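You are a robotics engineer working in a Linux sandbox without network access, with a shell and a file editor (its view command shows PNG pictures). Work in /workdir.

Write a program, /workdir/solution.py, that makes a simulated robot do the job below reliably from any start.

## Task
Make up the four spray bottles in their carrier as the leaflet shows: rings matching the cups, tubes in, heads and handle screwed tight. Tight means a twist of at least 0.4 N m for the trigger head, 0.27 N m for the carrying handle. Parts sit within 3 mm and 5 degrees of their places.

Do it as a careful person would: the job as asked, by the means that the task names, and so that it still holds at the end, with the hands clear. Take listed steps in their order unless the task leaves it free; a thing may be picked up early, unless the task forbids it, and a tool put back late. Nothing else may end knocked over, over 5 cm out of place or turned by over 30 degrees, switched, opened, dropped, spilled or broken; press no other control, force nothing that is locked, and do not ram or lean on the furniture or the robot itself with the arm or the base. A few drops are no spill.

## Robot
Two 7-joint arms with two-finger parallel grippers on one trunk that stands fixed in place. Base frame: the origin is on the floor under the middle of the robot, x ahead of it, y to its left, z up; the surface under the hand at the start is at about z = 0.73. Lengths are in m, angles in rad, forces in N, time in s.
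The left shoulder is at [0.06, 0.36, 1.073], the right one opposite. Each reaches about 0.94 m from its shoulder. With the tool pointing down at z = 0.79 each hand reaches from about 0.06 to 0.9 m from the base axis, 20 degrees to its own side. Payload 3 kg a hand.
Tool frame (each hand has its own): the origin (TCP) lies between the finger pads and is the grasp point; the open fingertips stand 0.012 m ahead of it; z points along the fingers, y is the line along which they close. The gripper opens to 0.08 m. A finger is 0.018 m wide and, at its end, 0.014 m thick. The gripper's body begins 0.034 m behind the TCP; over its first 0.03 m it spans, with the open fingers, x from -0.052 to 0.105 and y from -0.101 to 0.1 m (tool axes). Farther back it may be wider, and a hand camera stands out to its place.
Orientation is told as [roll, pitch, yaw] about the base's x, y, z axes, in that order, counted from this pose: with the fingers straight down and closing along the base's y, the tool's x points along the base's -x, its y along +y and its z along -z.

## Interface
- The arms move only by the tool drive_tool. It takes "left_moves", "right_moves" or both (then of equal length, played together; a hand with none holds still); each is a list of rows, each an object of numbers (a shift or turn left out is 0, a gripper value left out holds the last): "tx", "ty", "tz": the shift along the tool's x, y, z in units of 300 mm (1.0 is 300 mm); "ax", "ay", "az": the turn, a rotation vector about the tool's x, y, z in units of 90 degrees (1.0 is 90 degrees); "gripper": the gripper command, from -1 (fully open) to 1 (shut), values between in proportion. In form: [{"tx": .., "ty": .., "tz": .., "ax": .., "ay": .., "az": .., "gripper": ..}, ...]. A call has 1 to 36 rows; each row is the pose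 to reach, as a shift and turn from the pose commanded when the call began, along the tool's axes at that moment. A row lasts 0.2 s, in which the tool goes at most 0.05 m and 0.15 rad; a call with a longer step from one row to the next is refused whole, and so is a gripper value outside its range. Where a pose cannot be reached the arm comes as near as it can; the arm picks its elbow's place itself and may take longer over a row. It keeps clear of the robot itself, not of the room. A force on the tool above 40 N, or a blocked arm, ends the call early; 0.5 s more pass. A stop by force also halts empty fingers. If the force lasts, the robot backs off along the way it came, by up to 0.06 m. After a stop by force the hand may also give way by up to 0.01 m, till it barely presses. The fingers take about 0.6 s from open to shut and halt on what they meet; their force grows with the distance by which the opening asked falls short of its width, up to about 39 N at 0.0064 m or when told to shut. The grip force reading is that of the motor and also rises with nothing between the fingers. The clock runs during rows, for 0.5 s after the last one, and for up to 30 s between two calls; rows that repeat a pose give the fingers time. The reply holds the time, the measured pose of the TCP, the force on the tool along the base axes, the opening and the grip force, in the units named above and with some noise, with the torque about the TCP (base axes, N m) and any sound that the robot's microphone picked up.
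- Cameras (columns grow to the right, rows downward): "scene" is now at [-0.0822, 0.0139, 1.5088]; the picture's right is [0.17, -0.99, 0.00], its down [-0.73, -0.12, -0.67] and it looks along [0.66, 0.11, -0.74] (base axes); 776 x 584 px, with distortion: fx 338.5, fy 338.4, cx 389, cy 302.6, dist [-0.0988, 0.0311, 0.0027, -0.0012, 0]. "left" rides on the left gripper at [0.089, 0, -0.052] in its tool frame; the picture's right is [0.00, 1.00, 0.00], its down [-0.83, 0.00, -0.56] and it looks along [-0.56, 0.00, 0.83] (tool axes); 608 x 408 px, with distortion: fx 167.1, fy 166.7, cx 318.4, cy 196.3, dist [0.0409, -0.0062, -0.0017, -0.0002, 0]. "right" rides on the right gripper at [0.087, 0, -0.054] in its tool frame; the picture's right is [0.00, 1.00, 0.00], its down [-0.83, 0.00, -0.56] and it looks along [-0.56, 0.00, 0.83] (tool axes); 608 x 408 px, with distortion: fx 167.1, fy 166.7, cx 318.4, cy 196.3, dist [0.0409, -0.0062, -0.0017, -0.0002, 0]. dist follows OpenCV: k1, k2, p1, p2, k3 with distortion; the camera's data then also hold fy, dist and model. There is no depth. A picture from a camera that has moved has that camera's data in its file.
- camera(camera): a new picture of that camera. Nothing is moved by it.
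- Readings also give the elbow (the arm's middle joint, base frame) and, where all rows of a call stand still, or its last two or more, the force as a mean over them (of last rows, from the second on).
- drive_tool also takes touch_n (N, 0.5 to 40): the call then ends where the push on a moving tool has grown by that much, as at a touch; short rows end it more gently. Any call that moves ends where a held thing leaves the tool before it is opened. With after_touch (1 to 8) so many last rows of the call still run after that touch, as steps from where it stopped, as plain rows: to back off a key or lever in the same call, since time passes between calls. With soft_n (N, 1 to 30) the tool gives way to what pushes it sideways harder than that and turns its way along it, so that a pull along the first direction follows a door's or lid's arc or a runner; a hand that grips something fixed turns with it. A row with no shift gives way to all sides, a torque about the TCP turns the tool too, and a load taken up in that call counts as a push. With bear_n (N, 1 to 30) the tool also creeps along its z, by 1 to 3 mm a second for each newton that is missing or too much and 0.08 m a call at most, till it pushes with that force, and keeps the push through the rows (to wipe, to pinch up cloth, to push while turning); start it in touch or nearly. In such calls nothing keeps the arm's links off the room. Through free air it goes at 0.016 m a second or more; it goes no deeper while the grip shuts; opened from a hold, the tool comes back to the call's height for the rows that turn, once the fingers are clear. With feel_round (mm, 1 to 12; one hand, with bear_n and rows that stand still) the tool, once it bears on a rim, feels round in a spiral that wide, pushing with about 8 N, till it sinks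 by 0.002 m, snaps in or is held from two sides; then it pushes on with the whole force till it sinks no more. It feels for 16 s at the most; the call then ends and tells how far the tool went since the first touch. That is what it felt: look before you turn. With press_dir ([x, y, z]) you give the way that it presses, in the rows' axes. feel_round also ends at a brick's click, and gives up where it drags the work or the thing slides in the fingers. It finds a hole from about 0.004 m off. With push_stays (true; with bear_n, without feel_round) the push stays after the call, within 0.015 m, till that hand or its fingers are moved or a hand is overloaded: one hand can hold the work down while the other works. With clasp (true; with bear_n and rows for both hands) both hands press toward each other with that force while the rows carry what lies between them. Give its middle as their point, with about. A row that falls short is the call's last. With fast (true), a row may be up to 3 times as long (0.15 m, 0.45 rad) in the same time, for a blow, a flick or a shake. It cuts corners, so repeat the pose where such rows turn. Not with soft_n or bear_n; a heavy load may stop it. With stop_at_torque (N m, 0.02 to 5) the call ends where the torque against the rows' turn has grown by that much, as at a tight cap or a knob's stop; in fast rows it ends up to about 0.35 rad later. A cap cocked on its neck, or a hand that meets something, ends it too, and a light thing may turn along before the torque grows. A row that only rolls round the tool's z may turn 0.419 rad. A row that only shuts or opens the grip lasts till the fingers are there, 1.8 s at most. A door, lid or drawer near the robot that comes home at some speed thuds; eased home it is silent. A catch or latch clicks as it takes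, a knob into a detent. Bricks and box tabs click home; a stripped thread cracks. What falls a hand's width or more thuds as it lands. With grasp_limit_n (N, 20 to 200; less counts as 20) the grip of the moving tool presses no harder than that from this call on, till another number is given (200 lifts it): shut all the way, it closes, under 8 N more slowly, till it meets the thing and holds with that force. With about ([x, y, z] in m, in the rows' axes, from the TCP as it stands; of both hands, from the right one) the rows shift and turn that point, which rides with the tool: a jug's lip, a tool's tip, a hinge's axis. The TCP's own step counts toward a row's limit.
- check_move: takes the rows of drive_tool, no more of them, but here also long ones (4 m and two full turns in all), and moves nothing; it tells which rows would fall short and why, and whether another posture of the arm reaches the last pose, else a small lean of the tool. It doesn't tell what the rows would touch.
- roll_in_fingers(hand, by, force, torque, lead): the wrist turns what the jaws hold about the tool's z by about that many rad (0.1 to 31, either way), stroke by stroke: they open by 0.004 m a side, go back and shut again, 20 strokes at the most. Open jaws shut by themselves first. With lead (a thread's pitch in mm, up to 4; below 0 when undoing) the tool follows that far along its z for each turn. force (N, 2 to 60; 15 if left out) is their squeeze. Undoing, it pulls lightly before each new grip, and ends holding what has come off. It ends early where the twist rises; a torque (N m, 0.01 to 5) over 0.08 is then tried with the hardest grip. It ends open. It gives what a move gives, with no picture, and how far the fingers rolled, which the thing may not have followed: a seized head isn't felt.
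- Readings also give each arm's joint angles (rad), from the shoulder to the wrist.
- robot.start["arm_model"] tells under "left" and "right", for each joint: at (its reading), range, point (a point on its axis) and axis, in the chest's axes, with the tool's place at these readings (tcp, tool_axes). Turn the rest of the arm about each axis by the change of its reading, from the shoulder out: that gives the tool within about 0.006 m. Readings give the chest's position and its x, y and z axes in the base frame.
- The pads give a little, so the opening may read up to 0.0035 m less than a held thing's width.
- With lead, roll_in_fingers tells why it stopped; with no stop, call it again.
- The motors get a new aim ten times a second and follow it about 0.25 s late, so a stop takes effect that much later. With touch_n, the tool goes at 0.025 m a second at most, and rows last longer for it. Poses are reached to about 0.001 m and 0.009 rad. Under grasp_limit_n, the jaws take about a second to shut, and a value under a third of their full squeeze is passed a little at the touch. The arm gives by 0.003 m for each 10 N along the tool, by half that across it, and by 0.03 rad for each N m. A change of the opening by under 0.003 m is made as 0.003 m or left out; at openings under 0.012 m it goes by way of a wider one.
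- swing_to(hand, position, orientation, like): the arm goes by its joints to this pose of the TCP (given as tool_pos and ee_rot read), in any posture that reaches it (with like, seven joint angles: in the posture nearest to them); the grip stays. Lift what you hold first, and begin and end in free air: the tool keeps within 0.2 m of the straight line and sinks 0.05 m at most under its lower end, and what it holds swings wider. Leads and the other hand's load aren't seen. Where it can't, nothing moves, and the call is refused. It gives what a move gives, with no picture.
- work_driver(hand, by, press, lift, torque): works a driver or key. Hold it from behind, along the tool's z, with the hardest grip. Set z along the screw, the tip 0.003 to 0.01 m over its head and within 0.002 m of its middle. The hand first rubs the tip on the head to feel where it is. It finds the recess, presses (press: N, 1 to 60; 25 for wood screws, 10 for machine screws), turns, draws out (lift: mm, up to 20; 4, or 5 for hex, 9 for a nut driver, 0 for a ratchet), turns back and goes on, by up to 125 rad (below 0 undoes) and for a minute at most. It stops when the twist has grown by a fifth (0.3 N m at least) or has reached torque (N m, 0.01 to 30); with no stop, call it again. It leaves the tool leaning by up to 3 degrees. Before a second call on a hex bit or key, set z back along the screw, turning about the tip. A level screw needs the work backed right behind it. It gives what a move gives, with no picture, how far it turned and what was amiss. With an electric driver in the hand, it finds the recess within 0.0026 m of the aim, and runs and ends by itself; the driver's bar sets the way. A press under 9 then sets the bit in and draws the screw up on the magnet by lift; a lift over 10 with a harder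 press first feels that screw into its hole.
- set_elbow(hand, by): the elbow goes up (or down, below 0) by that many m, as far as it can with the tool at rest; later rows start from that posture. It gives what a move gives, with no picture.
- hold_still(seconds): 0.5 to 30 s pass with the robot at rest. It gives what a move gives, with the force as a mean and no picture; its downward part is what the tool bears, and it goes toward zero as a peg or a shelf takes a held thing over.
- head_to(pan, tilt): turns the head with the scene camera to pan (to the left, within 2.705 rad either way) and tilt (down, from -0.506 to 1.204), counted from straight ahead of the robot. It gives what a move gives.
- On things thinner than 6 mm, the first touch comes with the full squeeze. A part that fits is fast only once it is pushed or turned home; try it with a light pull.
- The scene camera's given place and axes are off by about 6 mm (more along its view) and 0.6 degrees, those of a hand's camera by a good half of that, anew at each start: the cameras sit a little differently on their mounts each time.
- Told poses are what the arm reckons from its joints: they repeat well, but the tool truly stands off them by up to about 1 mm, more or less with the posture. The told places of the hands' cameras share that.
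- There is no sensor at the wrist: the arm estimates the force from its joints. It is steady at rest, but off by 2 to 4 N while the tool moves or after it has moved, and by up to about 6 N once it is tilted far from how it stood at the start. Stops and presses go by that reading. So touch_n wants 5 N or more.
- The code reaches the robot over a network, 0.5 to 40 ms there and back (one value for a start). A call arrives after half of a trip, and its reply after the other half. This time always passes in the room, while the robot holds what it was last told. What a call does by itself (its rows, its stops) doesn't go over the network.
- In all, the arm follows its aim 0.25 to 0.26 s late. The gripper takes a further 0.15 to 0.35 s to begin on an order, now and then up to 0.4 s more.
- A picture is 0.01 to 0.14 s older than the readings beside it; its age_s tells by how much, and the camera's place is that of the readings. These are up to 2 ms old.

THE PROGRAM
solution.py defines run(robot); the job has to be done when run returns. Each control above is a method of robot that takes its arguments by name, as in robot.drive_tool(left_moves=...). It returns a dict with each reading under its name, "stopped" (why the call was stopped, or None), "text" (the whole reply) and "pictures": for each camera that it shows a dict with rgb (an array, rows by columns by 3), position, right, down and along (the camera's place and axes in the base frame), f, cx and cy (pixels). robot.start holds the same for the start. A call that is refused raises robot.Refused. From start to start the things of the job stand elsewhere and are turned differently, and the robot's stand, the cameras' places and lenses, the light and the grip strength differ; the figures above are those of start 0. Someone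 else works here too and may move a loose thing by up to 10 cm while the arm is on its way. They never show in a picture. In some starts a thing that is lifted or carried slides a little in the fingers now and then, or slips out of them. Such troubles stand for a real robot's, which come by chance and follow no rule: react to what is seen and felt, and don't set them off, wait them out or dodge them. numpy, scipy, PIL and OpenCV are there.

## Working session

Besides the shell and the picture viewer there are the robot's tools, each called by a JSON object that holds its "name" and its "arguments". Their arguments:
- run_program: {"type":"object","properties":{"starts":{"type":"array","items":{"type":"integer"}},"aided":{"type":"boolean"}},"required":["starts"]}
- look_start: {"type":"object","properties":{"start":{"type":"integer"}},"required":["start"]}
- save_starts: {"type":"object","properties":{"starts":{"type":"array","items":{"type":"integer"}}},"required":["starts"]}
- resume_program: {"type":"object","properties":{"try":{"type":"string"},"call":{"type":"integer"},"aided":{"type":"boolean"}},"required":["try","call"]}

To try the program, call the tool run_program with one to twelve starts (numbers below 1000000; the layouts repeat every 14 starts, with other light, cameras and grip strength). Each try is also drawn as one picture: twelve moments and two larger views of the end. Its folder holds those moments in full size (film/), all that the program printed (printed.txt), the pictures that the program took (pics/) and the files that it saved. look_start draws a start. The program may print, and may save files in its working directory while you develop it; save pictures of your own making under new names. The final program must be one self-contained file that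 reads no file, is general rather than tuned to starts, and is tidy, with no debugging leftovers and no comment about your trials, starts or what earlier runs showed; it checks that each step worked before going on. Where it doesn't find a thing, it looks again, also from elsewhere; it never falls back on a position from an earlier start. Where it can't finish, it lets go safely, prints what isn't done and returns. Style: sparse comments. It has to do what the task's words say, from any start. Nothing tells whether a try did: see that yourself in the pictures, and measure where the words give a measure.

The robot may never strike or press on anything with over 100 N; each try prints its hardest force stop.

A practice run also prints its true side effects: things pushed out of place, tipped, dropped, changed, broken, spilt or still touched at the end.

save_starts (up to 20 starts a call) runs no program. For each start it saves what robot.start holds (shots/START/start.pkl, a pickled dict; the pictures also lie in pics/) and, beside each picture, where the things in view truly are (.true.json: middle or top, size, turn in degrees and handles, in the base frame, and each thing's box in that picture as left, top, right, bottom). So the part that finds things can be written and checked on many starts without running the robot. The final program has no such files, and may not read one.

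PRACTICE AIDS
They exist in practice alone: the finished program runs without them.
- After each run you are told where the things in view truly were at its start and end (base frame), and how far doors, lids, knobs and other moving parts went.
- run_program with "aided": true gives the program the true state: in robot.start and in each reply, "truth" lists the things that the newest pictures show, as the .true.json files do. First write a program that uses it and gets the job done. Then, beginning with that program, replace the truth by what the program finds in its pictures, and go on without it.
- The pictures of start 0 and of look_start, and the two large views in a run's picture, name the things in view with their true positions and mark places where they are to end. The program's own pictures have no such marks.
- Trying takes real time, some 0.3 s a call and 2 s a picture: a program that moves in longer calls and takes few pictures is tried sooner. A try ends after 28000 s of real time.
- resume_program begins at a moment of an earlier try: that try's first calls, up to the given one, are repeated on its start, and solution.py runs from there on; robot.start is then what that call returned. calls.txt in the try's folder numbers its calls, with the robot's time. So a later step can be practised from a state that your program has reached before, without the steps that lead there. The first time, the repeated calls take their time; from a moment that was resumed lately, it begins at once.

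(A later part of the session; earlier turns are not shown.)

```bash
cd /workdir/dev; sed -n '/=== step.*yellow ring/,$p' ../runs/031_start100/log.txt | grep -v "route\|arrived\|found trig\|stands.*home\|at grip.*None" | sed 's/stopped in row \([0-9]*\) ([a-z]* hand): the force on the tool changed.*/touch \1/; s/  */ /g; s/\(room [-0-9.]*\).*/\1/; s/\([ []-\?\)0\./\1./g' | cut -c1-150 | head -60
```

```text
[233 p48 t352] === step 9 fit yellow ring 3 cpu 41 wall 347
[233 p48 t352] pick yellow ring left [.3633 .2723 .7457] 42 .0405 .883 1.0
[236 p49 t356] confirm yellow ring [.3635 .2726 .7465] [.0002 .0003 .0008] [.2541 1.7429 2.1257] .7917
[236 p49 t356] room .0104
[239 p49 t362] gap .04 .0405
[243 p50 t368] hold yellow ring [-. .001 -.0002] [-1.8593 -4.2304 .6594] .5245
[243 p50 t368] marks [ .0002 -.0009 . ] .9153
[246 p51 t370] hold yellow ring [-.0008 .0005 .0007] [ .1094 -.7236 -.1875] .5874
[246 p51 t370] marks [ .0003 -.0013 . ] .9851
[250 p51 t378] insert .0016 [ .0002 -.0003 .0016] [ .2 -2.9 1. ] touch 16
[253 p52 t380] confirm yellow ring [.5383 .0034 .8737] [-.0006 .001 . ] [-.0038 -.0028 .0622] .2472
[253 p52 t380] !! fit: yellow ring at the yellow cup: the yellow ring is not where it should be
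[276 p59 t401] stands red ring fitted [-.0009 -.0003 .0017] .8155
[276 p59 t401] stands green ring fitted [-.0006 .0005 .0017] .7548
[276 p59 t401] stands blue ring fitted [-.0011 -.0004 .0016] .773
[276 p59 t401] stands bottle fitted [ .0016 .0006 -.0003] .2741
[276 p59 t401] stands bottle fitted [ .0013 .0016 -.0003] .25
[276 p59 t401] found yellow ring loose [ .7121 -.1566 .7365] [. . 1.] .2323 .0
[276 p59 t401] found bottle loose [.9557 .4528 .7567] [-.8923 .4514 .0057] .3271 .0729
[276 p59 t401] found yellow ring stray [.5369 .0041 .8758] [ .0235 -.0019 .9997] .8234 .7545
[276 p59 t401] found bottle stray [.5378 .0026 .8225] [-.0052 .0134 .9999] 1.5342 .7642
[287 p62 t431] inspect yellow ring stray [.5373 .004 .8757] [-.0127 -.0019 .9999] 3 .6704
[298 p65 t442] inspect bottle stray [.5384 .0037 .8239] [-.016 -.0021 .9999] 3 .6273
[298 p65 t442] === step 10 fit bottle 3 cpu 66 wall 439
[298 p65 t442] pick bottle left [.5384 .0037 .8239] 0 .0235 .4868 1.0
[301 p66 t446] confirm bottle [.5378 .0047 .8245] [-.0007 .0011 .0006] [-.8537 .1891 -.9509] .6189
[301 p66 t446] room .0005
[304 p66 t451] gap .0405 .0235
[304 p66 t451] !! fit: bottle at the yellow cup: the fingers did not close on the bottle as expected
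[329 p73 t473] stands red ring fitted [-.0009 -.0004 .0016] .7961
[329 p73 t473] stands green ring fitted [-.0006 .0007 .0018] .7013
[329 p73 t473] stands blue ring fitted [-.001 -.0002 .0015] .7754
[329 p73 t473] stands bottle fitted [ .0013 .0022 -.0002] .2924
[329 p73 t473] found yellow ring loose [ .7121 -.1566 .7365] [. . 1.] .232 .0
[329 p73 t473] found bottle loose [.9588 .4556 .7567] [-.8621 .5067 .0095] .3189 .0837
[329 p73 t473] found yellow ring stray [.5379 .0046 .8759] [ .0305 -.0086 -.9995] .7427 .7155
[329 p73 t473] found bottle stray [.5377 .0028 .8231] [-.0012 .0072 1. ] 1.5668 .7511
[340 p76 t504] inspect yellow ring stray [.5382 .0047 .8757] [ .0389 -.0275 -.9989] 3 .6491
[352 p79 t518] inspect bottle stray [.5385 .0034 .823 ] [-.0084 .0014 1. ] 3 .5805
[352 p79 t518] === step 11 fit bottle 3 cpu 89 wall 514
[352 p79 t518] pick bottle right [.5385 .0034 .823 ] 0 .0235 .5143 1.0
[356 p80 t523] confirm bottle [.5377 .0028 .8235] [-.0008 -.0006 .0004] [.5779 .4318 1.548 ] .567
[356 p80 t523] room .0008
[360 p80 t529] gap .0396 .0235
[360 p80 t529] !! fit: bottle at the yellow cup: the fingers did not close on the bottle as expected
[387 p87 t554] stands red ring fitted [-.0007 -.0002 .0017] .7943
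[387 p87 t554] stands green ring fitted [-.0008 .0007 .0017] .7451
[387 p87 t554] stands blue ring fitted [-.001 -.0002 .0016] .7849
[387 p87 t554] stands bottle fitted [ .0007 .0007 -.0009] .3059
[387 p87 t554] found yellow ring loose [ .7121 -.1536 .7365] [. . 1.] .232 .0
[387 p87 t554] found bottle loose [.9568 .4544 .7568] [-.8728 .488 .0045] .3128 .072
[387 p87 t554] found yellow ring stray [.5391 .0041 .8758] [-.0269 .0014 -.9996] .8087 .7668
[387 p87 t554] found bottle stray [.5373 .0029 .8231] [.0075 .0025 1. ] 1.5335 .7746
[398 p90 t585] inspect yellow ring stray [.5392 .0042 .8768] [-.0264 -.0716 -.9971] 3 .6407
[409 p93 t597] inspect bottle stray [.5385 .0036 .8233] [-.0113 -.0004 .9999] 3 .64
[409 p93 t597] === step 12 fit bottle 3 cpu 113 wall 590
[409 p93 t597] pick bottle right [.5385 .0036 .8233] 0 .0235 .547 1.0
[412 p94 t601] confirm bottle [.5369 .0027 .8255] [-.0016 -.001 .0022] [ .844 -.6028 .4617] .634
[412 p94 t601] room .0007
[415 p94 t606] gap .0405 .0235
```

```bash
cd /workdir; ls dev; wc -l dev/p*.py; cat dev/mk.sh; cat dev/p1_geom.py dev/p2_view.py
```

```text
a.png
b.png
base.py
blame.py
cal.pkl
dv.py
e1.py
e2.py
e3.py
ed.py
fix1.npy
fix2.npy
head.npy
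heads1.pkl
holds.pkl
lg.sh
m1.png
m1.py
m2.py
m3.py
m4.py
m5.py
m6.py
m7.py
mk.sh
mont.py
p1_geom.py
p2_view.py
p3_models.py
p4_arm.py
p5_world.py
p6_plan.py
p7_rig.py
p8_job.py
rec.py
s2.txt
s3.txt
show.py
sim.py
t1.py
t10.py
t11.py
t12.py
t2.py
t3.py
t4.py
t5.py
t6.py
t7.py
t8.py
t9.py
things.txt
u1.py
u2.py
u3.py
u4.py
u5.py
v1.py
v2.py
v3.py
v4.py
vis.py
w0.py
w1.py
w2.py
w3.py
w4.py
w5.py
worlds.pkl
x0.py
x1.py
x2.py
x3.py
xdrop.py
xforce.py
y1.py
y10.py
y11.py
y12.py
y13.py
y14.py
y15.py
y16.py
y17.py
y18.py
y19.py
y2.py
y20.py
y21.py
y22.py
y23.py
y24.py
y25.py
y26.py
y27.py
y28.py
y29.py
y3.py
y4.py
y5.py
y6.py
y7.py
y8.py
y9.py
z1.py
z2.py
z3.py
z4.py
z5.py
z6.py
z7.py
z8.py
z9.py
   182 dev/p1_geom.py
   218 dev/p2_view.py
   157 dev/p3_models.py
   203 dev/p4_arm.py
   405 dev/p5_world.py
   437 dev/p6_plan.py
   401 dev/p7_rig.py
   269 dev/p8_job.py
  2272 total
#!/bin/bash
cd /workdir/dev; cat p[0-9]*_*.py rec.py "$@" > ../solution.py
from copy import copy
from functools import cached_property, lru_cache
from itertools import permutations, product, takewhile

import cv2
import numpy as np
from scipy.spatial import ConvexHull, cKDTree
from scipy.spatial.transform import Rotation

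DEG = np.pi / 180
X, Y, Z = np.eye(3)
DOWN = np.diag([-1.0, 1.0, -1.0])


def vec(*a):
    return np.array(a, float)


def norm(v):
    return float(np.linalg.norm(v))


def unit(v):
    v = np.asarray(v, float)
    return v / (np.linalg.norm(v, axis=-1, keepdims=True) + 1e-12)


def flat(v):
    return vec(v[0], v[1], 0)


def level(p, z):
    return vec(p[0], p[1], z)


def wrap(a):
    return (a + np.pi) % (2 * np.pi) - np.pi


def rot(v):
    return cv2.Rodrigues(np.asarray(v, float))[0]


def rotvec(R):
    return Rotation.from_matrix(R).as_rotvec()


def angle(a, b):
    return float(np.arccos(np.clip(unit(a) @ unit(b), -1, 1)))


def heading(a):
    return vec(np.cos(a), np.sin(a), 0)


def bearing(v):
    return float(np.arctan2(v[1], v[0]))


def align(a, b):
    """The shortest turn that takes direction a to direction b."""
    return rot(unit(np.cross(a, b)) * angle(a, b))


def axes(z, y):
    """Axes with the given z, and y as near to the given one as may be."""
    z = unit(z)
    x = unit(np.cross(y, z))
    return np.c_[x, np.cross(z, x), z]


class Pose:
    def __init__(self, p=(0, 0, 0), R=np.eye(3)):
        self.p, self.R = np.array(p, float), np.array(R, float)

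    def __mul__(self, other):
        return Pose(self.p + self.R @ other.p, self.R @ other.R)

    def __call__(self, points):
        return np.asarray(points) @ self.R.T + self.p

    def inv(self):
        return Pose(-self.R.T @ self.p, self.R.T)

    def shifted(self, d):
        return Pose(self.p + d, self.R)

    def turned(self, w, about=None):
        about = self.p if about is None else about
        return Pose(about + rot(w) @ (self.p - about), rot(w) @ self.R)

    def toward(self, other, share):
        return Pose(self.p + share * (other.p - self.p), rot(share * rotvec(other.R @ self.R.T)) @ self.R)

    @property
    def z(self):
        return self.R[:, 2]


def circle(r, z, n=32):
    a = np.arange(n) * 2 * np.pi / n
    return np.c_[r * np.cos(a), r * np.sin(a), np.full(n, z)]


def box(x, y, z):
    return np.array([[a, b, c] for a in x for b in y for c in z], float)


class Solid:
    """A convex piece of a part; bore is (radius, low z, high z) of a hole along z."""

    def __init__(self, verts, colour=None, bore=None):
        self.verts, self.colour, self.bore = np.asarray(verts, float), colour, bore
        hull = ConvexHull(self.verts)
        self.faces = hull.equations
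        self.planes = self.faces[np.unique(self.faces.round(5), axis=0, return_index=True)[1]]
        self.edges = np.array([(i, j, *np.delete(tri, k)) for i, tri in enumerate(hull.simplices)
                               for k, j in enumerate(hull.neighbors[i]) if i < j])
        self.middle, self.low, self.high = self.verts.mean(0), self.verts.min(0), self.verts.max(0)
        self.radius = np.linalg.norm(self.verts - self.middle, axis=1).max()
        self.triangles = self.verts[hull.simplices]

    def spread(self, step):
        """Points spread over the surface."""
        found = [self.verts]
        for a, b, c in self.triangles:
            n = int(1.5 * max(norm(b - a), norm(c - a), norm(c - b)) / step) + 1
            i, j = (k[:, None] / n for k in np.triu_indices(n + 1))
            found.append(a + i * (b - a) + (1 - j) * (c - a))
        found = np.vstack(found)
        return found[np.unique(np.round(found / step), axis=0, return_index=True)[1]]

    @cached_property
    def skin(self):
        return self.spread(np.clip(self.radius / 12, 0.003, 0.008))

    def through_bore(self, eye, points):
        r, lo, hi = self.bore
        d = points - eye
        return np.all([np.hypot(*(eye + d * ((z - eye[2]) / (d[:, 2:] + 1e-12)))[:, :2].T) < r for z in (lo, hi)], 0)

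    def entry(self, eye, points):
        """Where the rays from eye enter the solid (1 is at the point), inf where they miss."""
        a = self.planes[:, :3] @ eye + self.planes[:, 3]
        b = (points - eye) @ self.planes[:, :3].T
        t = -a / np.where(abs(b) < 1e-12, 1e-12, b)
        first, last = np.where(b < 0, t, 0).max(1), np.where(b >= 0, t, np.inf).min(1)
        hit = first < last
        if self.bore:
            hit &= ~self.through_bore(eye, points)
        return np.where(hit, first, np.inf)

    def outline(self, eye, step):
        """Points of the outline seen from eye, with their tangents and outward directions."""
        front = self.faces[:, :3] @ eye + self.faces[:, 3] > 0
        e = self.edges[front[self.edges[:, 0]] != front[self.edges[:, 1]]]
        a, d = self.verts[e[:, 2]], self.verts[e[:, 3]] - self.verts[e[:, 2]]
        ends = np.r_[0, np.cumsum(np.linalg.norm(np.cross(d, unit(a - eye)), axis=1))]
        s = np.arange(step / 2, ends[-1], step)
        i = np.searchsorted(ends, s) - 1
        P, T = a[i] + d[i] * ((s - ends[i]) / np.diff(ends)[i])[:, None], unit(d[i])
        N = unit(np.cross(T, P - eye))
        N *= np.sign(np.sum(N * (P - self.middle), 1))[:, None]
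        if self.bore:
            r, lo, hi = self.bore
            n = max(8, int(2 * np.pi * r / step))
            Q, inward = np.r_[circle(r, lo, n), circle(r, hi, n)], -np.tile(circle(1, 0, n), (2, 1))
            seen = self.through_bore(eye, Q + 3e-4 * inward)
            P, T, N = np.r_[P, Q[seen]], np.r_[T, np.cross(inward[seen], Z)], np.r_[N, inward[seen]]
        return P, T, N

    def distance(self, points):
        """A lower bound of the distance from outside; negative within."""
        return (points @ self.planes[:, :3].T + self.planes[:, 3]).max(1)


def lathe(profile, colour=None, bore=None, n=32):
    return Solid(np.vstack([circle(r, z, n) for r, z in profile]), colour, bore)


def tube(r, lo, hi, colour=None, inner=None, n=32):
    return lathe([(r, lo), (r, hi)], colour, inner and (inner, lo, hi), n)


def ramp(v, lo, hi):
    return np.clip((v - lo) / (hi - lo), 0, 1)


def sample(image, uv):
    pts = uv.reshape(-1, 2).astype(np.float32)
    n = len(pts)
    pts = np.r_[pts, np.zeros((-n % 512 + 512, 2), np.float32)].reshape(-1, 512, 2)
    out = cv2.remap(image, pts, None, cv2.INTER_CUBIC, borderMode=cv2.BORDER_REPLICATE)
    return out.reshape((-1,) + image.shape[2:])[:n].reshape(uv.shape[:-1] + image.shape[2:])


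def gradients(image):
    gx, gy = (cv2.Sobel(image, -1, *d, scale=1 / 8) for d in ((1, 0), (0, 1)))
    return [cv2.GaussianBlur((a * b).sum(2), (0, 0), 0.7) for a, b in ((gx, gx), (gy, gy), (gx, gy))]


class View:
    """A picture with its camera. mount is the camera's shift and turn from where it is told to be."""

    def __init__(self, pic, mount=np.zeros(6), blockers=(), cast=np.ones(3)):
        self.rgb = pic['rgb'].astype(np.float32) / np.float32(cast)
        self.told = Pose(pic['position'], Rotation.from_matrix(np.c_[pic['right'], pic['down'], pic['along']]).as_matrix())
        self.f, self.centre = vec(pic['f'], pic.get('fy', pic['f'])), vec(pic['cx'], pic['cy'])
        self.dist = np.array(pic.get('dist', np.zeros(5)), float)
        self.mount, self.blockers, self.maps = mount, blockers, {}
        self.tint, self.telling = np.float32(0.47), {}
        self.size = vec(self.rgb.shape[1], self.rgb.shape[0])

    def balance(self, cast):
        self.rgb, self.maps = self.rgb / np.float32(cast), {}

    @property
    def pose(self):
        return self.told * Pose(self.mount[:3], rot(self.mount[3:]))

    def project(self, points):
        q = self.pose.inv()(points)
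        x, y = np.moveaxis(q[..., :2] / np.maximum(q[..., 2:], 1e-3), -1, 0)
        r2 = np.minimum(x * x + y * y, 6)
        k1, k2, p1, p2, k3 = self.dist
        g = 1 + r2 * (k1 + r2 * (k2 + r2 * k3))
        return np.stack([x * g + 2 * p1 * x * y + p2 * (r2 + 2 * x * x),
                         y * g + p1 * (r2 + 2 * y * y) + 2 * p2 * x * y], -1) * self.f + self.centre

    def rays(self, uv):
        K = np.array([[self.f[0], 0, self.centre[0]], [0, self.f[1], self.centre[1]], [0, 0, 1]])
        q = cv2.undistortPointsIter(np.reshape(uv, (-1, 1, 2)).astype(float), K, self.dist, None, None, (3, 20, 1e-6))[:, 0]
        return (np.c_[q, np.ones(len(q))] @ self.pose.R.T).reshape(np.shape(uv)[:-1] + (3,))

    def shows(self, points, margin=3):
        """Which points lie in the picture with nothing of the hand in front."""
        uv = self.project(points)
        ok = np.all((uv > margin) & (uv < self.size - 1 - margin), 1) & ((points - self.pose.p) @ self.pose.z > 0.01)
        return ok & ~hidden(self.pose.p, points, self.blockers)

    def share(self, colour):
        """For each pixel, from 0 to 1, how well it fits the colour."""
        if 'a' not in self.maps:
            r, g, b = np.moveaxis(np.log(cv2.GaussianBlur(self.rgb, (0, 0), 0.6) + 4), -1, 0)
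            self.maps.update(a=r - g, b=b - g, light=g)
        if colour not in self.maps:
            a, b, light = self.maps['a'], self.maps['b'], self.maps['light']
            grey = lambda: ramp(a - 0.5 * b, 0.17, 0.07) * ramp(a, -0.3, -0.15) * ramp(abs(b), 0.35, 0.2)
            rule = {'red': lambda: ramp(a + 0.5 * b, 0.25, 0.55),
                    'yellow': lambda: ramp(-b - 1.2 * a, 0.3, 0.65) * ramp(a, -0.15, 0.0) * ramp(a, 0.55, 0.42),
                    'green': lambda: ramp(-a, 0.15, 0.45) * ramp(-b, 0.05, 0.25),
                    'blue': lambda: ramp(b, 0.15, 0.4),
                    'white': lambda: grey() * ramp(light, 4.3, 4.9),
                    'dark': lambda: grey() * ramp(light, 4.7, 4.4),
                    'black': lambda: ramp(light, 4.1, 3.6) * ramp(np.hypot(a, b), 0.45, 0.3),
                    'clear': lambda: ramp(self.warmth(a - b), 0.88, 0.62) * ramp(b, 0.3, 0.15)}
            self.maps[colour] = rule[colour]().astype(np.float32)
        return self.maps[colour]

    def warmth(self, tint):
        """Red over blue, as a share of what the bare board or desk has thereabouts."""
        ratio = cv2.GaussianBlur(tint, (0, 0), 0.8) / self.tint
        small = cv2.resize(np.minimum(ratio, 1.05) * self.telling['clear'], None, fx=0.25, fy=0.25, interpolation=cv2.INTER_AREA)
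        bare = cv2.morphologyEx(cv2.medianBlur(small, 3), cv2.MORPH_CLOSE, cv2.getStructuringElement(cv2.MORPH_ELLIPSE, (15, 15)))
        return ratio / cv2.resize(bare, ratio.shape[::-1]).clip(0.75, 1.05)

    def directions(self):
        """The ray of every pixel."""
        size = tuple(self.size.astype(int))
        u, v = ((np.arange(n // 4) + 0.5) * n / (n // 4) - 0.5 for n in size)
        return cv2.resize(self.rays(np.stack(np.meshgrid(u, v), -1)).astype(np.float32), size)

    def compare(self, before, moved):
        """Notes as the colour 'new' what differs from an earlier view from about the same place, but for the moved things.

        Also notes the new edges: for a normal n, the weights of nx * nx, ny * ny and nx * ny, and which pixels count."""
        d, eye = self.directions(), self.pose.p
        uv = before.project(eye + d * ((eye[2] - BOARD_Z - .04) / np.maximum(-d[..., 2:], .3))).astype(np.float32)
        new, old = (np.log(cv2.GaussianBlur(rgb, (0, 0), 0.7) + 12) for rgb in (self.rgb, cv2.remap(before.rgb, uv, None, cv2.INTER_CUBIC).clip(0)))
        (xx, yy, xy), busy, free = gradients(new), sum(gradients(old)[:2]), self.telling['free']
        self.edges = np.float32(np.dstack([*([xx - yy, yy - xx, 4 * xy] / (xx + yy + 2 * busy + .0005)), free]) * free[..., None])
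        self.maps['new'] = np.float32(ramp(np.linalg.norm(new - old - np.median(new - old), axis=2) / (1 + 3 * np.sqrt(busy)), 0.08, 0.2))
        mask = np.zeros(self.rgb.shape[:2], np.uint8)
        for pose, solids in moved:
            for solid in solids:
                self.paint(mask, pose, solid, 2)
        self.telling['new'] = free & (mask == 0)

    def paint(self, mask, pose, solid, grow=0):
        points = pose(solid.verts)
        if solid.radius > 0.05:
            a, b = points[solid.edges[:, 2]], points[solid.edges[:, 3]]
            points = np.vstack([a + t * (b - a) for t in np.linspace(0, 1, 9)])
        points = points[(points - self.pose.p) @ self.pose.z > 0.02]
        if len(points) > 2:
            hull = cv2.convexHull(self.project(points).round().astype(np.int32))
            cv2.fillConvexPoly(mask, hull, 1)
            cv2.polylines(mask, [hull], True, 1, 1 + 2 * grow)


def hidden(eye, points, things):
    out = np.zeros(len(points), bool)
    for pose, solids in things:
        back = pose.inv()
        e, q = back(eye), back(points)
        rays = unit(q - e)
        for s in solids:
            near = np.linalg.norm(np.cross(rays, s.middle - e), axis=1) < s.radius
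            if near.any():
                out[near] |= s.entry(e, q[near]) < 0.99
    return out


def contour(view, pose, solids, others=(), spacing=2.0):
    """The visible outline of a part: points in its frame, their pixels, outward normals there, and colours."""
    eye = pose.inv()(view.pose.p)
    found = []
    for s in solids:
        if s.colour is None:
            continue
        pixel = norm(s.middle - eye) / view.f[0]
        P, T, N = s.outline(eye, spacing * pixel)
        beside = P + N * pixel
        ok = np.ones(len(P), bool)
        for o in solids:
            if o is not s:
                ok &= o.entry(eye, beside) > (1e9 if o.colour == s.colour else 1.0)
        found.append((P[ok], T[ok], N[ok], np.full(ok.sum(), s.colour)))
    P, T, N, colours = (np.concatenate(a) for a in zip(*found))
    ok = view.shows(pose(P)) & ~hidden(view.pose.p, pose(P), others)
    if 'clear' in colours:
        ok &= (colours != 'clear') | (sample(np.float32(view.telling['clear']), view.project(pose(P))) > 0.5)
    P, T, N, colours = P[ok], T[ok], N[ok], colours[ok]
    uv = view.project(pose(P))
    t = unit(view.project(pose(P + 1e-4 * T)) - uv)
    n = np.c_[t[:, 1], -t[:, 0]]
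    n *= np.sign(np.sum(n * (view.project(pose(P + 1e-4 * N)) - uv), 1))[:, None]
    return P, uv, n, colours


def find_edges(view, uv, n, colours, reach):
    """For each outline point the offset along its normal to where its colour ends, and whether it does."""
    if not len(uv):
        return np.zeros(0), np.zeros(0, bool)
    s = np.arange(-reach - 2.5, reach + 2.51, 0.5)
    line = uv[:, None] + s[:, None] * n[:, None]
    side = 0.7 * np.c_[-n[:, 1], n[:, 0]][:, None]
    rgb = (sample(view.rgb, line + side) + sample(view.rgb, line - side)) / 2
    slope = np.zeros(line.shape[:2])
    slope[:, 1:-1] = np.linalg.norm(rgb[:, 2:] - rgb[:, :-2], axis=2)
    score = np.zeros(line.shape[:2])
    for colour in set(colours):
        rows = colours == colour
        if colour.startswith('any'):
            score[rows, 5:-5] = ramp(slope[rows, 5:-5], 0, 15) + slope[rows, 5:-5] / 200
        else:
            m = sample(view.share(colour), line[rows])
            score[rows, 4:-4] = (m[:, :-8] + m[:, 2:-6] + m[:, 3:-5] - m[:, 5:-3] - m[:, 6:-2] - m[:, 8:]) / 3
    rows = np.arange(len(uv))
    i = np.argmax(score * (1 - 0.4 * (s / (reach + 1)) ** 2), 1)
    ok = score[rows, i] > 0.3
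    near = np.clip(i[:, None] + np.arange(-2, 3), 2, len(s) - 3)
    i = near[rows, np.argmax(slope[rows[:, None], near], 1)]
    a, b, c = slope[rows, i - 1], slope[rows, i], slope[rows, i + 1]
    offset = s[i] + 0.5 * np.clip((a - c) / (2 * np.minimum(a - 2 * b + c, -1e-3)), -1, 1)
    return offset, ok & (abs(offset) <= reach + 0.5)


def fit(x, sigma, sights, reaches=(8, 5, 3, 2, 1.5), mean=None):
    """Fits parameters, with a prior, so that outlines meet edges; blur may swell all outlines alike.

    sights(x) lists (view, pose, solids, others). Returns the parameters, the share of the outline
    that lies on an edge, and the parameters' spread."""
    mean = np.r_[x if mean is None else mean, 0.0]
    x, sigma = np.r_[x, 0.0], np.r_[sigma, 0.3]
    agreement, spread = 0.0, sigma
    for reach in reaches:
        marks, total = [], 0
        for view, pose, solids, others in sights(x[:-1]):
            P, uv, n, colours = contour(view, pose, solids, others)
            offset, ok = find_edges(view, uv, n, colours, reach)
            marks.append((P[ok], n[ok], (uv + offset[:, None] * n)[ok]))
            total += len(P)

        def misses(y):
            return y[-1] + np.concatenate([np.sum((s[0].project(s[1](P)) - edge) * n, 1) for s, (P, n, edge) in zip(sights(y[:-1]), marks)])

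        r = misses(x)
        if len(r) < 6:
            return x[:-1], 0.0, sigma[:-1]
        J = np.stack([(misses(x + 1e-3 * sigma * e) - r) / 1e-3 for e in np.eye(len(x))], 1)
        step = np.zeros(len(x))
        for scale in np.geomspace(reach, max(0.4, reach / 4), 5):
            w = 1 / (1 + ((r + J @ step) / scale) ** 2) / (8 * max(0.4, reach / 4) ** 2)
            H = J.T @ (J * w[:, None]) + np.eye(len(x))
            step = -np.linalg.solve(H, J.T @ (w * r) + (x - mean) / sigma)
        x = x + step * sigma
        agreement = np.sum(abs(misses(x)) < 0.9) / total
        spread = sigma * np.sqrt(np.diag(np.linalg.inv(H)))
    return x[:-1], float(agreement), spread[:-1]
```

```bash
cd /workdir; cat dev/p3_models.py dev/p4_arm.py
```

```text
def prism(outline, half, colour=None):
    """An outline in x and z, given in mm, drawn out along y."""
    return Solid([[x / 1000, y, z / 1000] for x, z in outline for y in (-half, half)], colour)


def rod(profile, z, colour=None):
    """A turned piece along x."""
    return Solid(np.vstack([circle(r, x, 16) for r, x in profile])[:, ::-1] + [0, 0, z], colour)


def block(x, y, z, colour=None):
    return Solid(box(x, y, z), colour)


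def placed(solid, pose):
    return Solid(pose(solid.verts), solid.colour)


@lru_cache(None)
def ball(r):
    return [lathe([(r * np.cos(a), r * np.sin(a)) for a in np.linspace(-1.3, 1.3, 5)], n=10)]


# The gripper, in its tool frame.
PALM = [Solid(np.vstack([box((-.018, .018), (-.101, .101), [-.034]), box((-.032, .032), (-.035, .035), [-.1]),
                         box((-.023, .023), (-.103, .103), (-.09, -.126))])),
        block((-.052, -.02), (-.016, .016), (-.08, -.045)),
        prism([(74, -65), (100, -49), (114, -69), (89, -84)], .015),
        prism([(25, -90), (85, -68), (85, -78), (25, -101)], .005)]
WRIST = [tube(.046, -.295, -.1, n=16), block((-.03, .03), (-.09, 0), (-.16, -.11))]
LENS = Pose([.088, 0, -.053], axes([-.56, 0, .83], [-.83, 0, -.56]))
WIDEST = .08


@lru_cache(None)
def fingers(gap, grow=0.0):
    out = []
    for side in (1, -1):
        def slab(half, y0, y1, z):
            return box((-half - grow, half + grow), side * (gap / 2 + vec(y0 - grow, y1 + grow)), z)
        out += [Solid(slab(.009, 0, .014, (-.007, .012 + grow))),
                Solid(np.r_[slab(.009, .007, .016, [-.005]), slab(.0105, .007, .027, [-.034])])]
    return out


def pads(gap):
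    return [block((-.0085, .0085), side * (gap / 2 + vec(0, .0085)), (-.0067, .0088), 'black') for side in (1, -1)]


class Kind:
    """A sort of part, with its origin at its foot and z along its axis; the turns in which it can rest, and what shows when it is fitted."""

    def __init__(self, name, solids, turns, top=slice(None)):
        self.name, self.solids, self.top, self.skin = name, solids, top, np.vstack([s.skin for s in solids])
        self.middle = (self.skin.min(0) + self.skin.max(0)) / 2
        self.rests = [Pose(-level(R @ self.middle, (self.skin @ R[2]).min()), R) for R in turns]
        self.round = all(norm(s.middle[:2]) < 1e-6 and np.allclose(s.high[0], s.high[1]) for s in solids)

    def distance(self, a, b):
        return max(norm(a(self.middle) - b(self.middle)), .05 * (angle(a.z, b.z) if self.round else norm(rotvec(a.R @ b.R.T))))


def all_round(R, count, span=2 * np.pi):
    return [rot(Z * span * i / count) @ R for i in range(count)]


UPRIGHT = np.eye(3)
COLOURS = ('blue', 'green', 'red', 'yellow')
RINGS = {colour: Kind(colour + ' ring', [tube(.021, 0, .013, colour, .0132)], [UPRIGHT]) for colour in COLOURS}
BOTTLE = Kind('bottle', [lathe([(.0245, 0), (.0268, .004), (.0268, .095), (.012, .119)], 'clear'),
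                         tube(.0177, .1203, .1223, 'white', .0115), tube(.0115, .1223, .151, 'clear')],
              [UPRIGHT] + all_round(rot(Y * 90 * DEG), 30), slice(1, 2))
TUBE = Kind('dip tube', [tube(.0025, 0, .128, 'white', n=12), lathe([(.0025, .126), (.008, .138)], 'white', n=16),
                         tube(.0115, .138, .141, 'white'), tube(.0056, .141, .154, 'white', n=16)],
            [UPRIGHT] + all_round(rot(Y * 86 * DEG), 72), slice(2, 4))
HEAD = Kind('trigger head',
            [tube(.0163, 0, .0147, 'green'), tube(.0131, .0147, .033, 'white'),
             prism([(-12, 30.7), (14, 30), (36.2, 39.5), (35.1, 59.7), (10, 59.5), (-14.8, 53), (-23.3, 46)], .0087, 'white'),
             rod([(.007, .034), (.007, .051)], .0519, 'green'),
             prism([(24.4, 38.1), (33.7, 41.6), (51.5, 3.5), (54.2, 5.2)], .005, 'green')],
            all_round(rot(X * 99 * DEG), 24) + all_round(rot(-X * 99 * DEG), 24) + all_round(UPRIGHT, 12))
HANDLE = Kind('handle', [tube(.0088, 0, .018, 'dark', n=16), tube(.0076, .018, .207, 'dark', n=16),
                         rod([(.008, -.04), (.011, -.037), (.011, .037), (.008, .04)], .215, 'black')],
              all_round(UPRIGHT, 12, np.pi) + all_round(rot(X * 90 * DEG), 60))

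# The work place, with the origin on the board under the carrier's middle.
BOARD_Z, BOARD_THICKNESS = .741, .011
CUP_PLACES = [vec(.0525 * x, .0525 * y, .006) for x, y in ((1, 1), (1, -1), (-1, 1), (-1, -1))]
CUP_HEIGHT = .0405
CUP = {colour: [tube(.032, 0, CUP_HEIGHT, colour, .0287)] for colour in COLOURS}
DESK = ((-.245, .55), (-.6, .6))
BOARD = ((-.22, .12), (-.43, .43))
BOARD_TOP = [block(*BOARD, (-.001, 0), 'any')]
STUD = [tube(.014, 0, .031, n=12), tube(.004, .031, .045, n=12)]
HOMES = [(HANDLE, vec(.05, .385, 0))] + [(TUBE, vec(.09, -.1975 - .055 * i, 0)) for i in range(4)]
TRAY = [block((-.101, .101), (-.101, .101), (0, .009))]
RACK = [block((.076, .104), (-.39, -.17), (0, .0605)), placed(tube(.014, 0, .035, n=12), Pose(HOMES[0][1]))]
FIXTURE = TRAY + RACK + STUD
FIXTURE += [placed(tube(.011, 0, .008, n=12), Pose([x, y, 0])) for x in (-.11, -.01) for y in (-.22, -.355)]
LEAFLET = [block((0, .002), (-.21, .21), (0, .302), 'any')]
LEAFLET_FOOT = [block((0, .15), (-.21, .21), (0, .003))]


class Grip:
    """A way to hold a part, across its axis at a height, leaning from straight down toward or away from the camera."""

    def __init__(self, height, lean, width, opening, cost=0.0, turn=0, shallow=0.0, spins=1, pose=None, stand_off=.06):
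        self.pose = (pose or Pose(Z * height, rot(Z * turn * DEG))) * Pose(R=rot(Y * lean * DEG) @ DOWN) * Pose(-Z * shallow)
        self.width, self.opening, self.cost, self.lean, self.stand_off = width, opening, cost, lean, stand_off
        self.variants = [Pose(R=R) * self.pose for R in all_round(UPRIGHT, spins)]


def tip_depth(lean):
    return .012 * np.cos(lean * DEG) + .009 * abs(np.sin(lean * DEG))


def both_ways(*leans):
    return sorted({sign * lean for lean in leans for sign in (1, -1)})


FLATS = [Grip(.048, lean, .0177, .036, turn=turn) for lean in both_ways(0, 12, 24, 34) for turn in (0, 180)]
BAR_GRIPS = [Grip(.214, lean, .021, .046, turn=turn) for lean in both_ways(0, 12, 25) for turn in (0, 180)]
BAR_GRIPS += [Grip(0, 0, .021, .046, .2, pose=Pose(Z * .215, rot(X * roll * DEG) @ rot(Z * turn * DEG))) for roll in both_ways(12, 25) for turn in (0, 180)]
STEM_GRIPS = [Grip(height, lean, .0155, .036, .2, turn, .0065) for height, leans in ((.168, (45, 57)), (.18, (72, 90)))
              for lean in both_ways(*leans) for turn in (90, -90)]
STEADYING = [Grip(height, lean, .053, .074, cost, shallow=.005, spins=72, stand_off=stand_off) for stand_off, cost in ((.05, 0), (.02, .3))
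             for height, lean in ((.085, -68), (.085, 80), (.07, 80), (.075, 90))]
GRIPS = {BOTTLE: [Grip(.139, lean, .0235, .048, spins=24) for lean in both_ways(0, 15, 30, 45, 60, 75, 90)]
         + [Grip(height, lean, .053, .078, 1.0, shallow=.006, spins=48) for lean in both_ways(63, 74, 90, 106) for height in (.022, .05, .08)],
         TUBE: [Grip(.1425 + tip_depth(lean), lean, .01, .03, spins=24) for lean in both_ways(0, 12, 24, 36)]
         + [Grip(.143 + tip_depth(lean), lean, .01, .03, .2, shallow=.003, spins=24) for lean in both_ways(52, 70, 86)],
         HEAD: [Grip(.007, lean, .0306, .038, cost + {60: 1.0, 72: .2}.get(abs(lean), 0), turn + roll, shallow)
                for lean in both_ways(60, 72, 85, 100) for turn in (90, -90)
                for shallow, roll, cost in ((.002, 0, 0), (.005, 0, .25), (.005, 10, .6), (.005, -10, .6), (.0075, 0, 1.0))] + FLATS,
         HANDLE: BAR_GRIPS + STEM_GRIPS}
for ring in RINGS.values():
    GRIPS[ring] = [Grip(.0018 + tip_depth(lean), lean, .0405, .06, spins=24) for lean in both_ways(0, 15, 30, 42)]
    GRIPS[ring] += [Grip(.008, lean, .0405, .06, 1.0, spins=24) for lean in both_ways(65, 90)]


def across_head(x, z, slope, width, opening):
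    """Grips on a lying head that do for shifting it, though not for fitting it."""
    return [Grip(0, lean, width, opening, cost, shallow=shallow,
                 pose=Pose([x, 0, z], rot(X * side * roll * DEG) @ axes(side * Y, flip * rot(-Y * slope * DEG) @ X)))
            for lean in both_ways(0, 18, 36) for side in (1, -1) for flip in (1, -1) for roll in (0, -9)
            for shallow, cost in ((.005, .5), (.009, 1.2))]


MAKESHIFT = {HEAD: across_head(.001, .0295, 90, .059, .076) + across_head(.0455, .0165, 35, .005, .015),
             BOTTLE: [Grip(height, lean, .053, .068, 1.2, shallow=.005, spins=48)
                      for lean in both_ways(55, 66, 74, 82, 98, 116) for height in (.014, .035, .06, .085)],
             TUBE: [Grip(height, lean, .004, .02, 1.0, shallow=shallow, spins=24) for lean in both_ways(55, 70, 86, 105, 122)
                    for height, shallow in ((.025, .01), (.06, .0085), (.09, .007), (.112, .006))],
             HANDLE: [Grip(height, lean, .0155, .034, 1.0, turn, .0065) for lean in both_ways(55, 72, 90) for turn in (90, -90)
                      for height in (.03, .06, .09, .12, .15)]}


def skew(a):
    return np.cross(np.eye(3), a)


class Chain:
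    """One arm's kinematics, for many postures at once."""

    def __init__(self, model, chest):
        self.zero, self.range = np.array(model['at']), np.array(model['range'])
        self.points, self.axes = chest(model['point']), unit(np.array(model['axis']) @ chest.R.T)
        self.tool = chest * Pose(model['tcp'], Rotation.from_matrix(np.transpose(model['tool_axes'])).as_matrix())
        self.shoulder = self.points[0]

    def forward(self, q):
        """The tool's place and axes, and the joints' places and axes."""
        p, R = np.zeros((len(q), 3)), np.tile(np.eye(3), (len(q), 1, 1))
        points, axes_ = [], []
        for c, a, t in zip(self.points, self.axes, (q - self.zero).T[..., None, None]):
            points.append(p + R @ c)
            axes_.append(R @ a)
            K = skew(a)
            R = R @ (np.eye(3) + np.sin(t) * K + (1 - np.cos(t)) * (K @ K))
            p = points[-1] - R @ c
        return p + R @ self.tool.p, R @ self.tool.R, np.stack(points, 1), np.stack(axes_, 1)

    def solve(self, poses, q, steps=12):
        """Postures near q with the elbow up, and whether they reach the poses."""
        p, R = np.array([t.p for t in poses]), np.array([t.R for t in poses])
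        q = np.array(np.broadcast_to(q, (len(p), 7)))
        lo, hi = self.range[:, 0] + .06, self.range[:, 1] - .06
        lo[3], lo[6], hi[6] = .8, -np.inf, np.inf
        weight = vec(1, 1, .25, 1, 1, 1, 1)
        for i in range(steps + 1):
            tp, tR, points, ax = self.forward(q)
            e = np.c_[p - tp, .3 * Rotation.from_matrix(R @ tR.transpose(0, 2, 1)).as_rotvec()]
            if i == steps:
                return q, np.linalg.norm(e, axis=1) < .001
            J = np.concatenate([np.cross(ax, tp[:, None] - points), .3 * ax], 2)
            pull = -.5 * q * (weight < 1) * (i < steps - 3)
            e, J = e - np.einsum('nj,njk->nk', pull, J), J * weight[:, None]
            dq = pull + weight * (J @ np.linalg.solve(J.transpose(0, 2, 1) @ J + 1e-4 * np.eye(6), e[..., None]))[..., 0]
            q = np.clip(q + dq / np.maximum(1, abs(dq).max(1, keepdims=True) / .5), lo, hi)

    def track(self, poses, q):
        """The postures that the robot itself takes along the poses: it always turns its joints as little as it can."""
        found = []
        for pose in poses:
            for _ in range(3):
                p, R, points, ax = (a[0] for a in self.forward(q[None]))
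                step = np.linalg.pinv(np.c_[np.cross(ax, p - points), ax].T, .01) @ np.r_[pose.p - p, rotvec(pose.R @ R.T)]
                q = np.clip(q + step, *self.range.T)
            found.append(q)
        return np.array(found)

    def strain(self, q):
        """How awkward the postures are; inf beyond the joints' range."""
        room = np.minimum(q - self.range[:, 0], self.range[:, 1] - q)
        cost = 2 * np.maximum(0, .4 - room).sum(-1) + .15 * abs(q[..., 4]) + .05 * abs(q[..., 6] + .6)
        cost = cost + 1.5 * np.maximum(0, 1.2 - q[..., 3]) + 2 * np.maximum(0, .5 - abs(q[..., 5]))
        return np.where(room.min(-1) < .05, np.inf, cost)

    def postures(self, poses):
        """The easiest posture for each pose, and its strain."""
        n = len(poses)
        q = np.tile(vec(0, .3, 0, 1.9, 0, 1.1, 0), (3, n, 1))
        q[..., 0] = [bearing(t.p - .2 * t.z - self.shoulder) * self.axes[0, 2] for t in poses]
        q[..., 4] = vec(0, 1.7, -1.7)[:, None]
        q = q.reshape(-1, 7)
        R = self.forward(q)[1].transpose(0, 2, 1) @ np.array([t.R for t in poses * 3])
        q[:, 6] = np.arctan2(R[:, 1, 0] - R[:, 0, 1], R[:, 0, 0] + R[:, 1, 1]) * np.sign(self.axes[6] @ self.tool.z)
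        q, ok = self.solve(poses * 3, q, 16)
        middle = self.range[6].mean()
        q[:, 6] = middle + wrap(q[:, 6] - middle)
        cost = np.where(ok & (abs(q[:, 6] - middle) < np.ptp(self.range[6]) / 2 - .17), self.strain(q), np.inf).reshape(3, n)
        return q.reshape(3, n, 7)[cost.argmin(0), range(n)], cost.min(0)

    def poses(self, qs):
        return [Pose(p, R) for p, R in zip(*self.forward(np.array(qs))[:2])]

    def balls(self, q):
        """Middles and radii of balls that cover the elbow and the forearm."""
        _, _, (points,), (ax,) = self.forward(q[None])
        elbow, wrist, bracket = points[3], points[5], -np.sign(self.shoulder[1]) * ax[5]
        along = wrist + vec(0, .2, .4, .6, .8, 1)[:, None] * (elbow - wrist)
        middles = np.vstack([along, along[:3] + vec(.075, .075, .05)[:, None] * bracket, (wrist + points[6]) / 2,
                             elbow + .055 * ax[3], elbow - .055 * ax[3], points[2] + ax[2] * ((elbow - points[2]) @ ax[2])])
        return middles, vec(.058, .05, .055, .06, .065, .08, .05, .05, .05, .055, .06, .06, .07)


def eased(path, pace=1.0):
    """Rows along a chain of poses, starting and ending gently."""
    cost = [max(norm(b.p - a.p) / .046, norm(rotvec(b.R @ a.R.T)) / .138) + 1e-6 for a, b in zip(path, path[1:])]
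    ends = np.r_[0, np.cumsum(np.divide(cost, pace))]
    steps = np.r_[.6, np.ones(max(0, int(np.ceil(ends[-1] - 1.2)))), .45, .15] if ends[-1] > .3 else np.ones(1)
    marks = np.interp(np.cumsum(steps) / steps.sum() * ends[-1], ends, np.arange(len(path)))
    return [path[i].toward(path[i + 1], m - i) for m in marks for i in [min(int(m), len(path) - 2)]]


def as_rows(start, poses):
    rows, last = [], np.zeros(3)
    for pose in poses:
        step = start.inv() * pose
        w = rotvec(step.R)
        last = min((w, w - 2 * np.pi * unit(w)), key=lambda v: norm(v - last))
        rows.append(dict(zip(('tx', 'ty', 'tz', 'ax', 'ay', 'az'), map(float, np.r_[step.p / .3, last / (np.pi / 2)]))))
    return rows


SIDES = ('left', 'right')


class Link:
    """The robot with its newest readings."""

    def __init__(self, robot):
        self.robot, self.reading = robot, robot.start

    def call(self, control, **arguments):
        self.reading = getattr(self.robot, control)(**arguments)
        return self.reading['stopped']

    def twists(self):
        """Each hand's torque about the upright, at rest."""
        self.call('hold_still', seconds=.5)
        return {side: self.reading[side + '_torque'][2] for side in SIDES}

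    def picture(self, camera):
        return self.robot.camera(camera=camera)['pictures'][camera]


class Hand:
    def __init__(self, link, side):
        start = link.robot.start
        self.link, self.side, self.sign = link, side, 1 if side == 'left' else -1
        self.chain = Chain(start['arm_model'][side], Pose(start['chest position'], np.transpose(start['chest axes'])))
        self.mount, self.cast, self.aim = np.zeros(6), np.ones(3), self.pose
        self.rest, self.shunned = Pose([.53, .36 * self.sign, 1.23], DOWN), []
        self.rest_joints = self.chain.postures([self.rest])[0][0]
        self.taken = self.load = self.hold = None

    def read(self, name):
        return np.array(self.link.reading[f'{self.side}_{name}'], float)

    @property
    def pose(self):
        return Pose(self.read('tool_pos'), Rotation.from_euler('xyz', self.read('ee_rot')).as_matrix() @ DOWN)

    @property
    def joints(self):
        return self.read('joint angles')

    @property
    def gap(self):
        return float(self.read('finger_gap'))

    def off(self, goal):
        return max(norm(goal.p - self.pose.p), .1 * norm(rotvec(goal.R @ self.pose.R.T)))

    def drive(self, poses, gap=None, loaded=False, **options):
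        """Plays one pose a row and gives why it stopped, if it did. A loaded arm stands off its aim, which then counts."""
        self.aim = self.aim if loaded else self.pose
        for i in range(0, len(poses), 36):
            rows = as_rows(self.aim, poses[i:i + 36])
            if gap is not None:
                rows = [dict(row, gripper=float(np.clip(1 - 2 * gap / WIDEST, -1, 1))) for row in rows]
            stopped = self.link.call('drive_tool', **{self.side + '_moves': rows}, **options)
            stopped = stopped or ('out of reach' in self.link.reading['text'] and 'out of reach')
            self.aim = self.pose if stopped else poses[i + len(rows) - 1]
            if stopped:
                return stopped

    def line(self, goal, within=.0015, pace=1.0, **options):
        """Goes straight to the pose, and corrects what is left."""
        for _ in range(3):
            stopped = self.drive(eased([self.pose, goal], pace), **options)
            if stopped or self.off(goal) < within:
                return stopped

    def grip(self, gap):
        self.drive([self.aim], gap, True)
        return self.gap

    def swing(self, q):
        """Takes another posture with the tool where it is."""
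        stopped = self.link.call('swing_to', hand=self.side, like=q.tolist(),
                                 position=self.pose.p.tolist(), orientation=self.read('ee_rot').tolist())
        self.aim = self.pose
        return stopped

    def nearer(self, pose):
        """The pose, drawn in to where the arm surely reaches."""
        out = flat(pose.p - self.chain.shoulder)
        return pose.shifted(-unit(out) * max(0, norm(out) - .72))

    def reaches(self, poses):
        rows = as_rows(self.pose, poses[::-len(poses) // 36][::-1])
        return 'short' not in self.link.robot.check_move(**{self.side + '_moves': rows})['text']

    def look(self):
        shade = [block((-.03, .024), (-.11, .11), (-.13, -.032))] + fingers(round(self.gap, 3), .001)
        return View(self.link.picture(self.side), self.mount, [(self.pose, shade)], self.cast)
```

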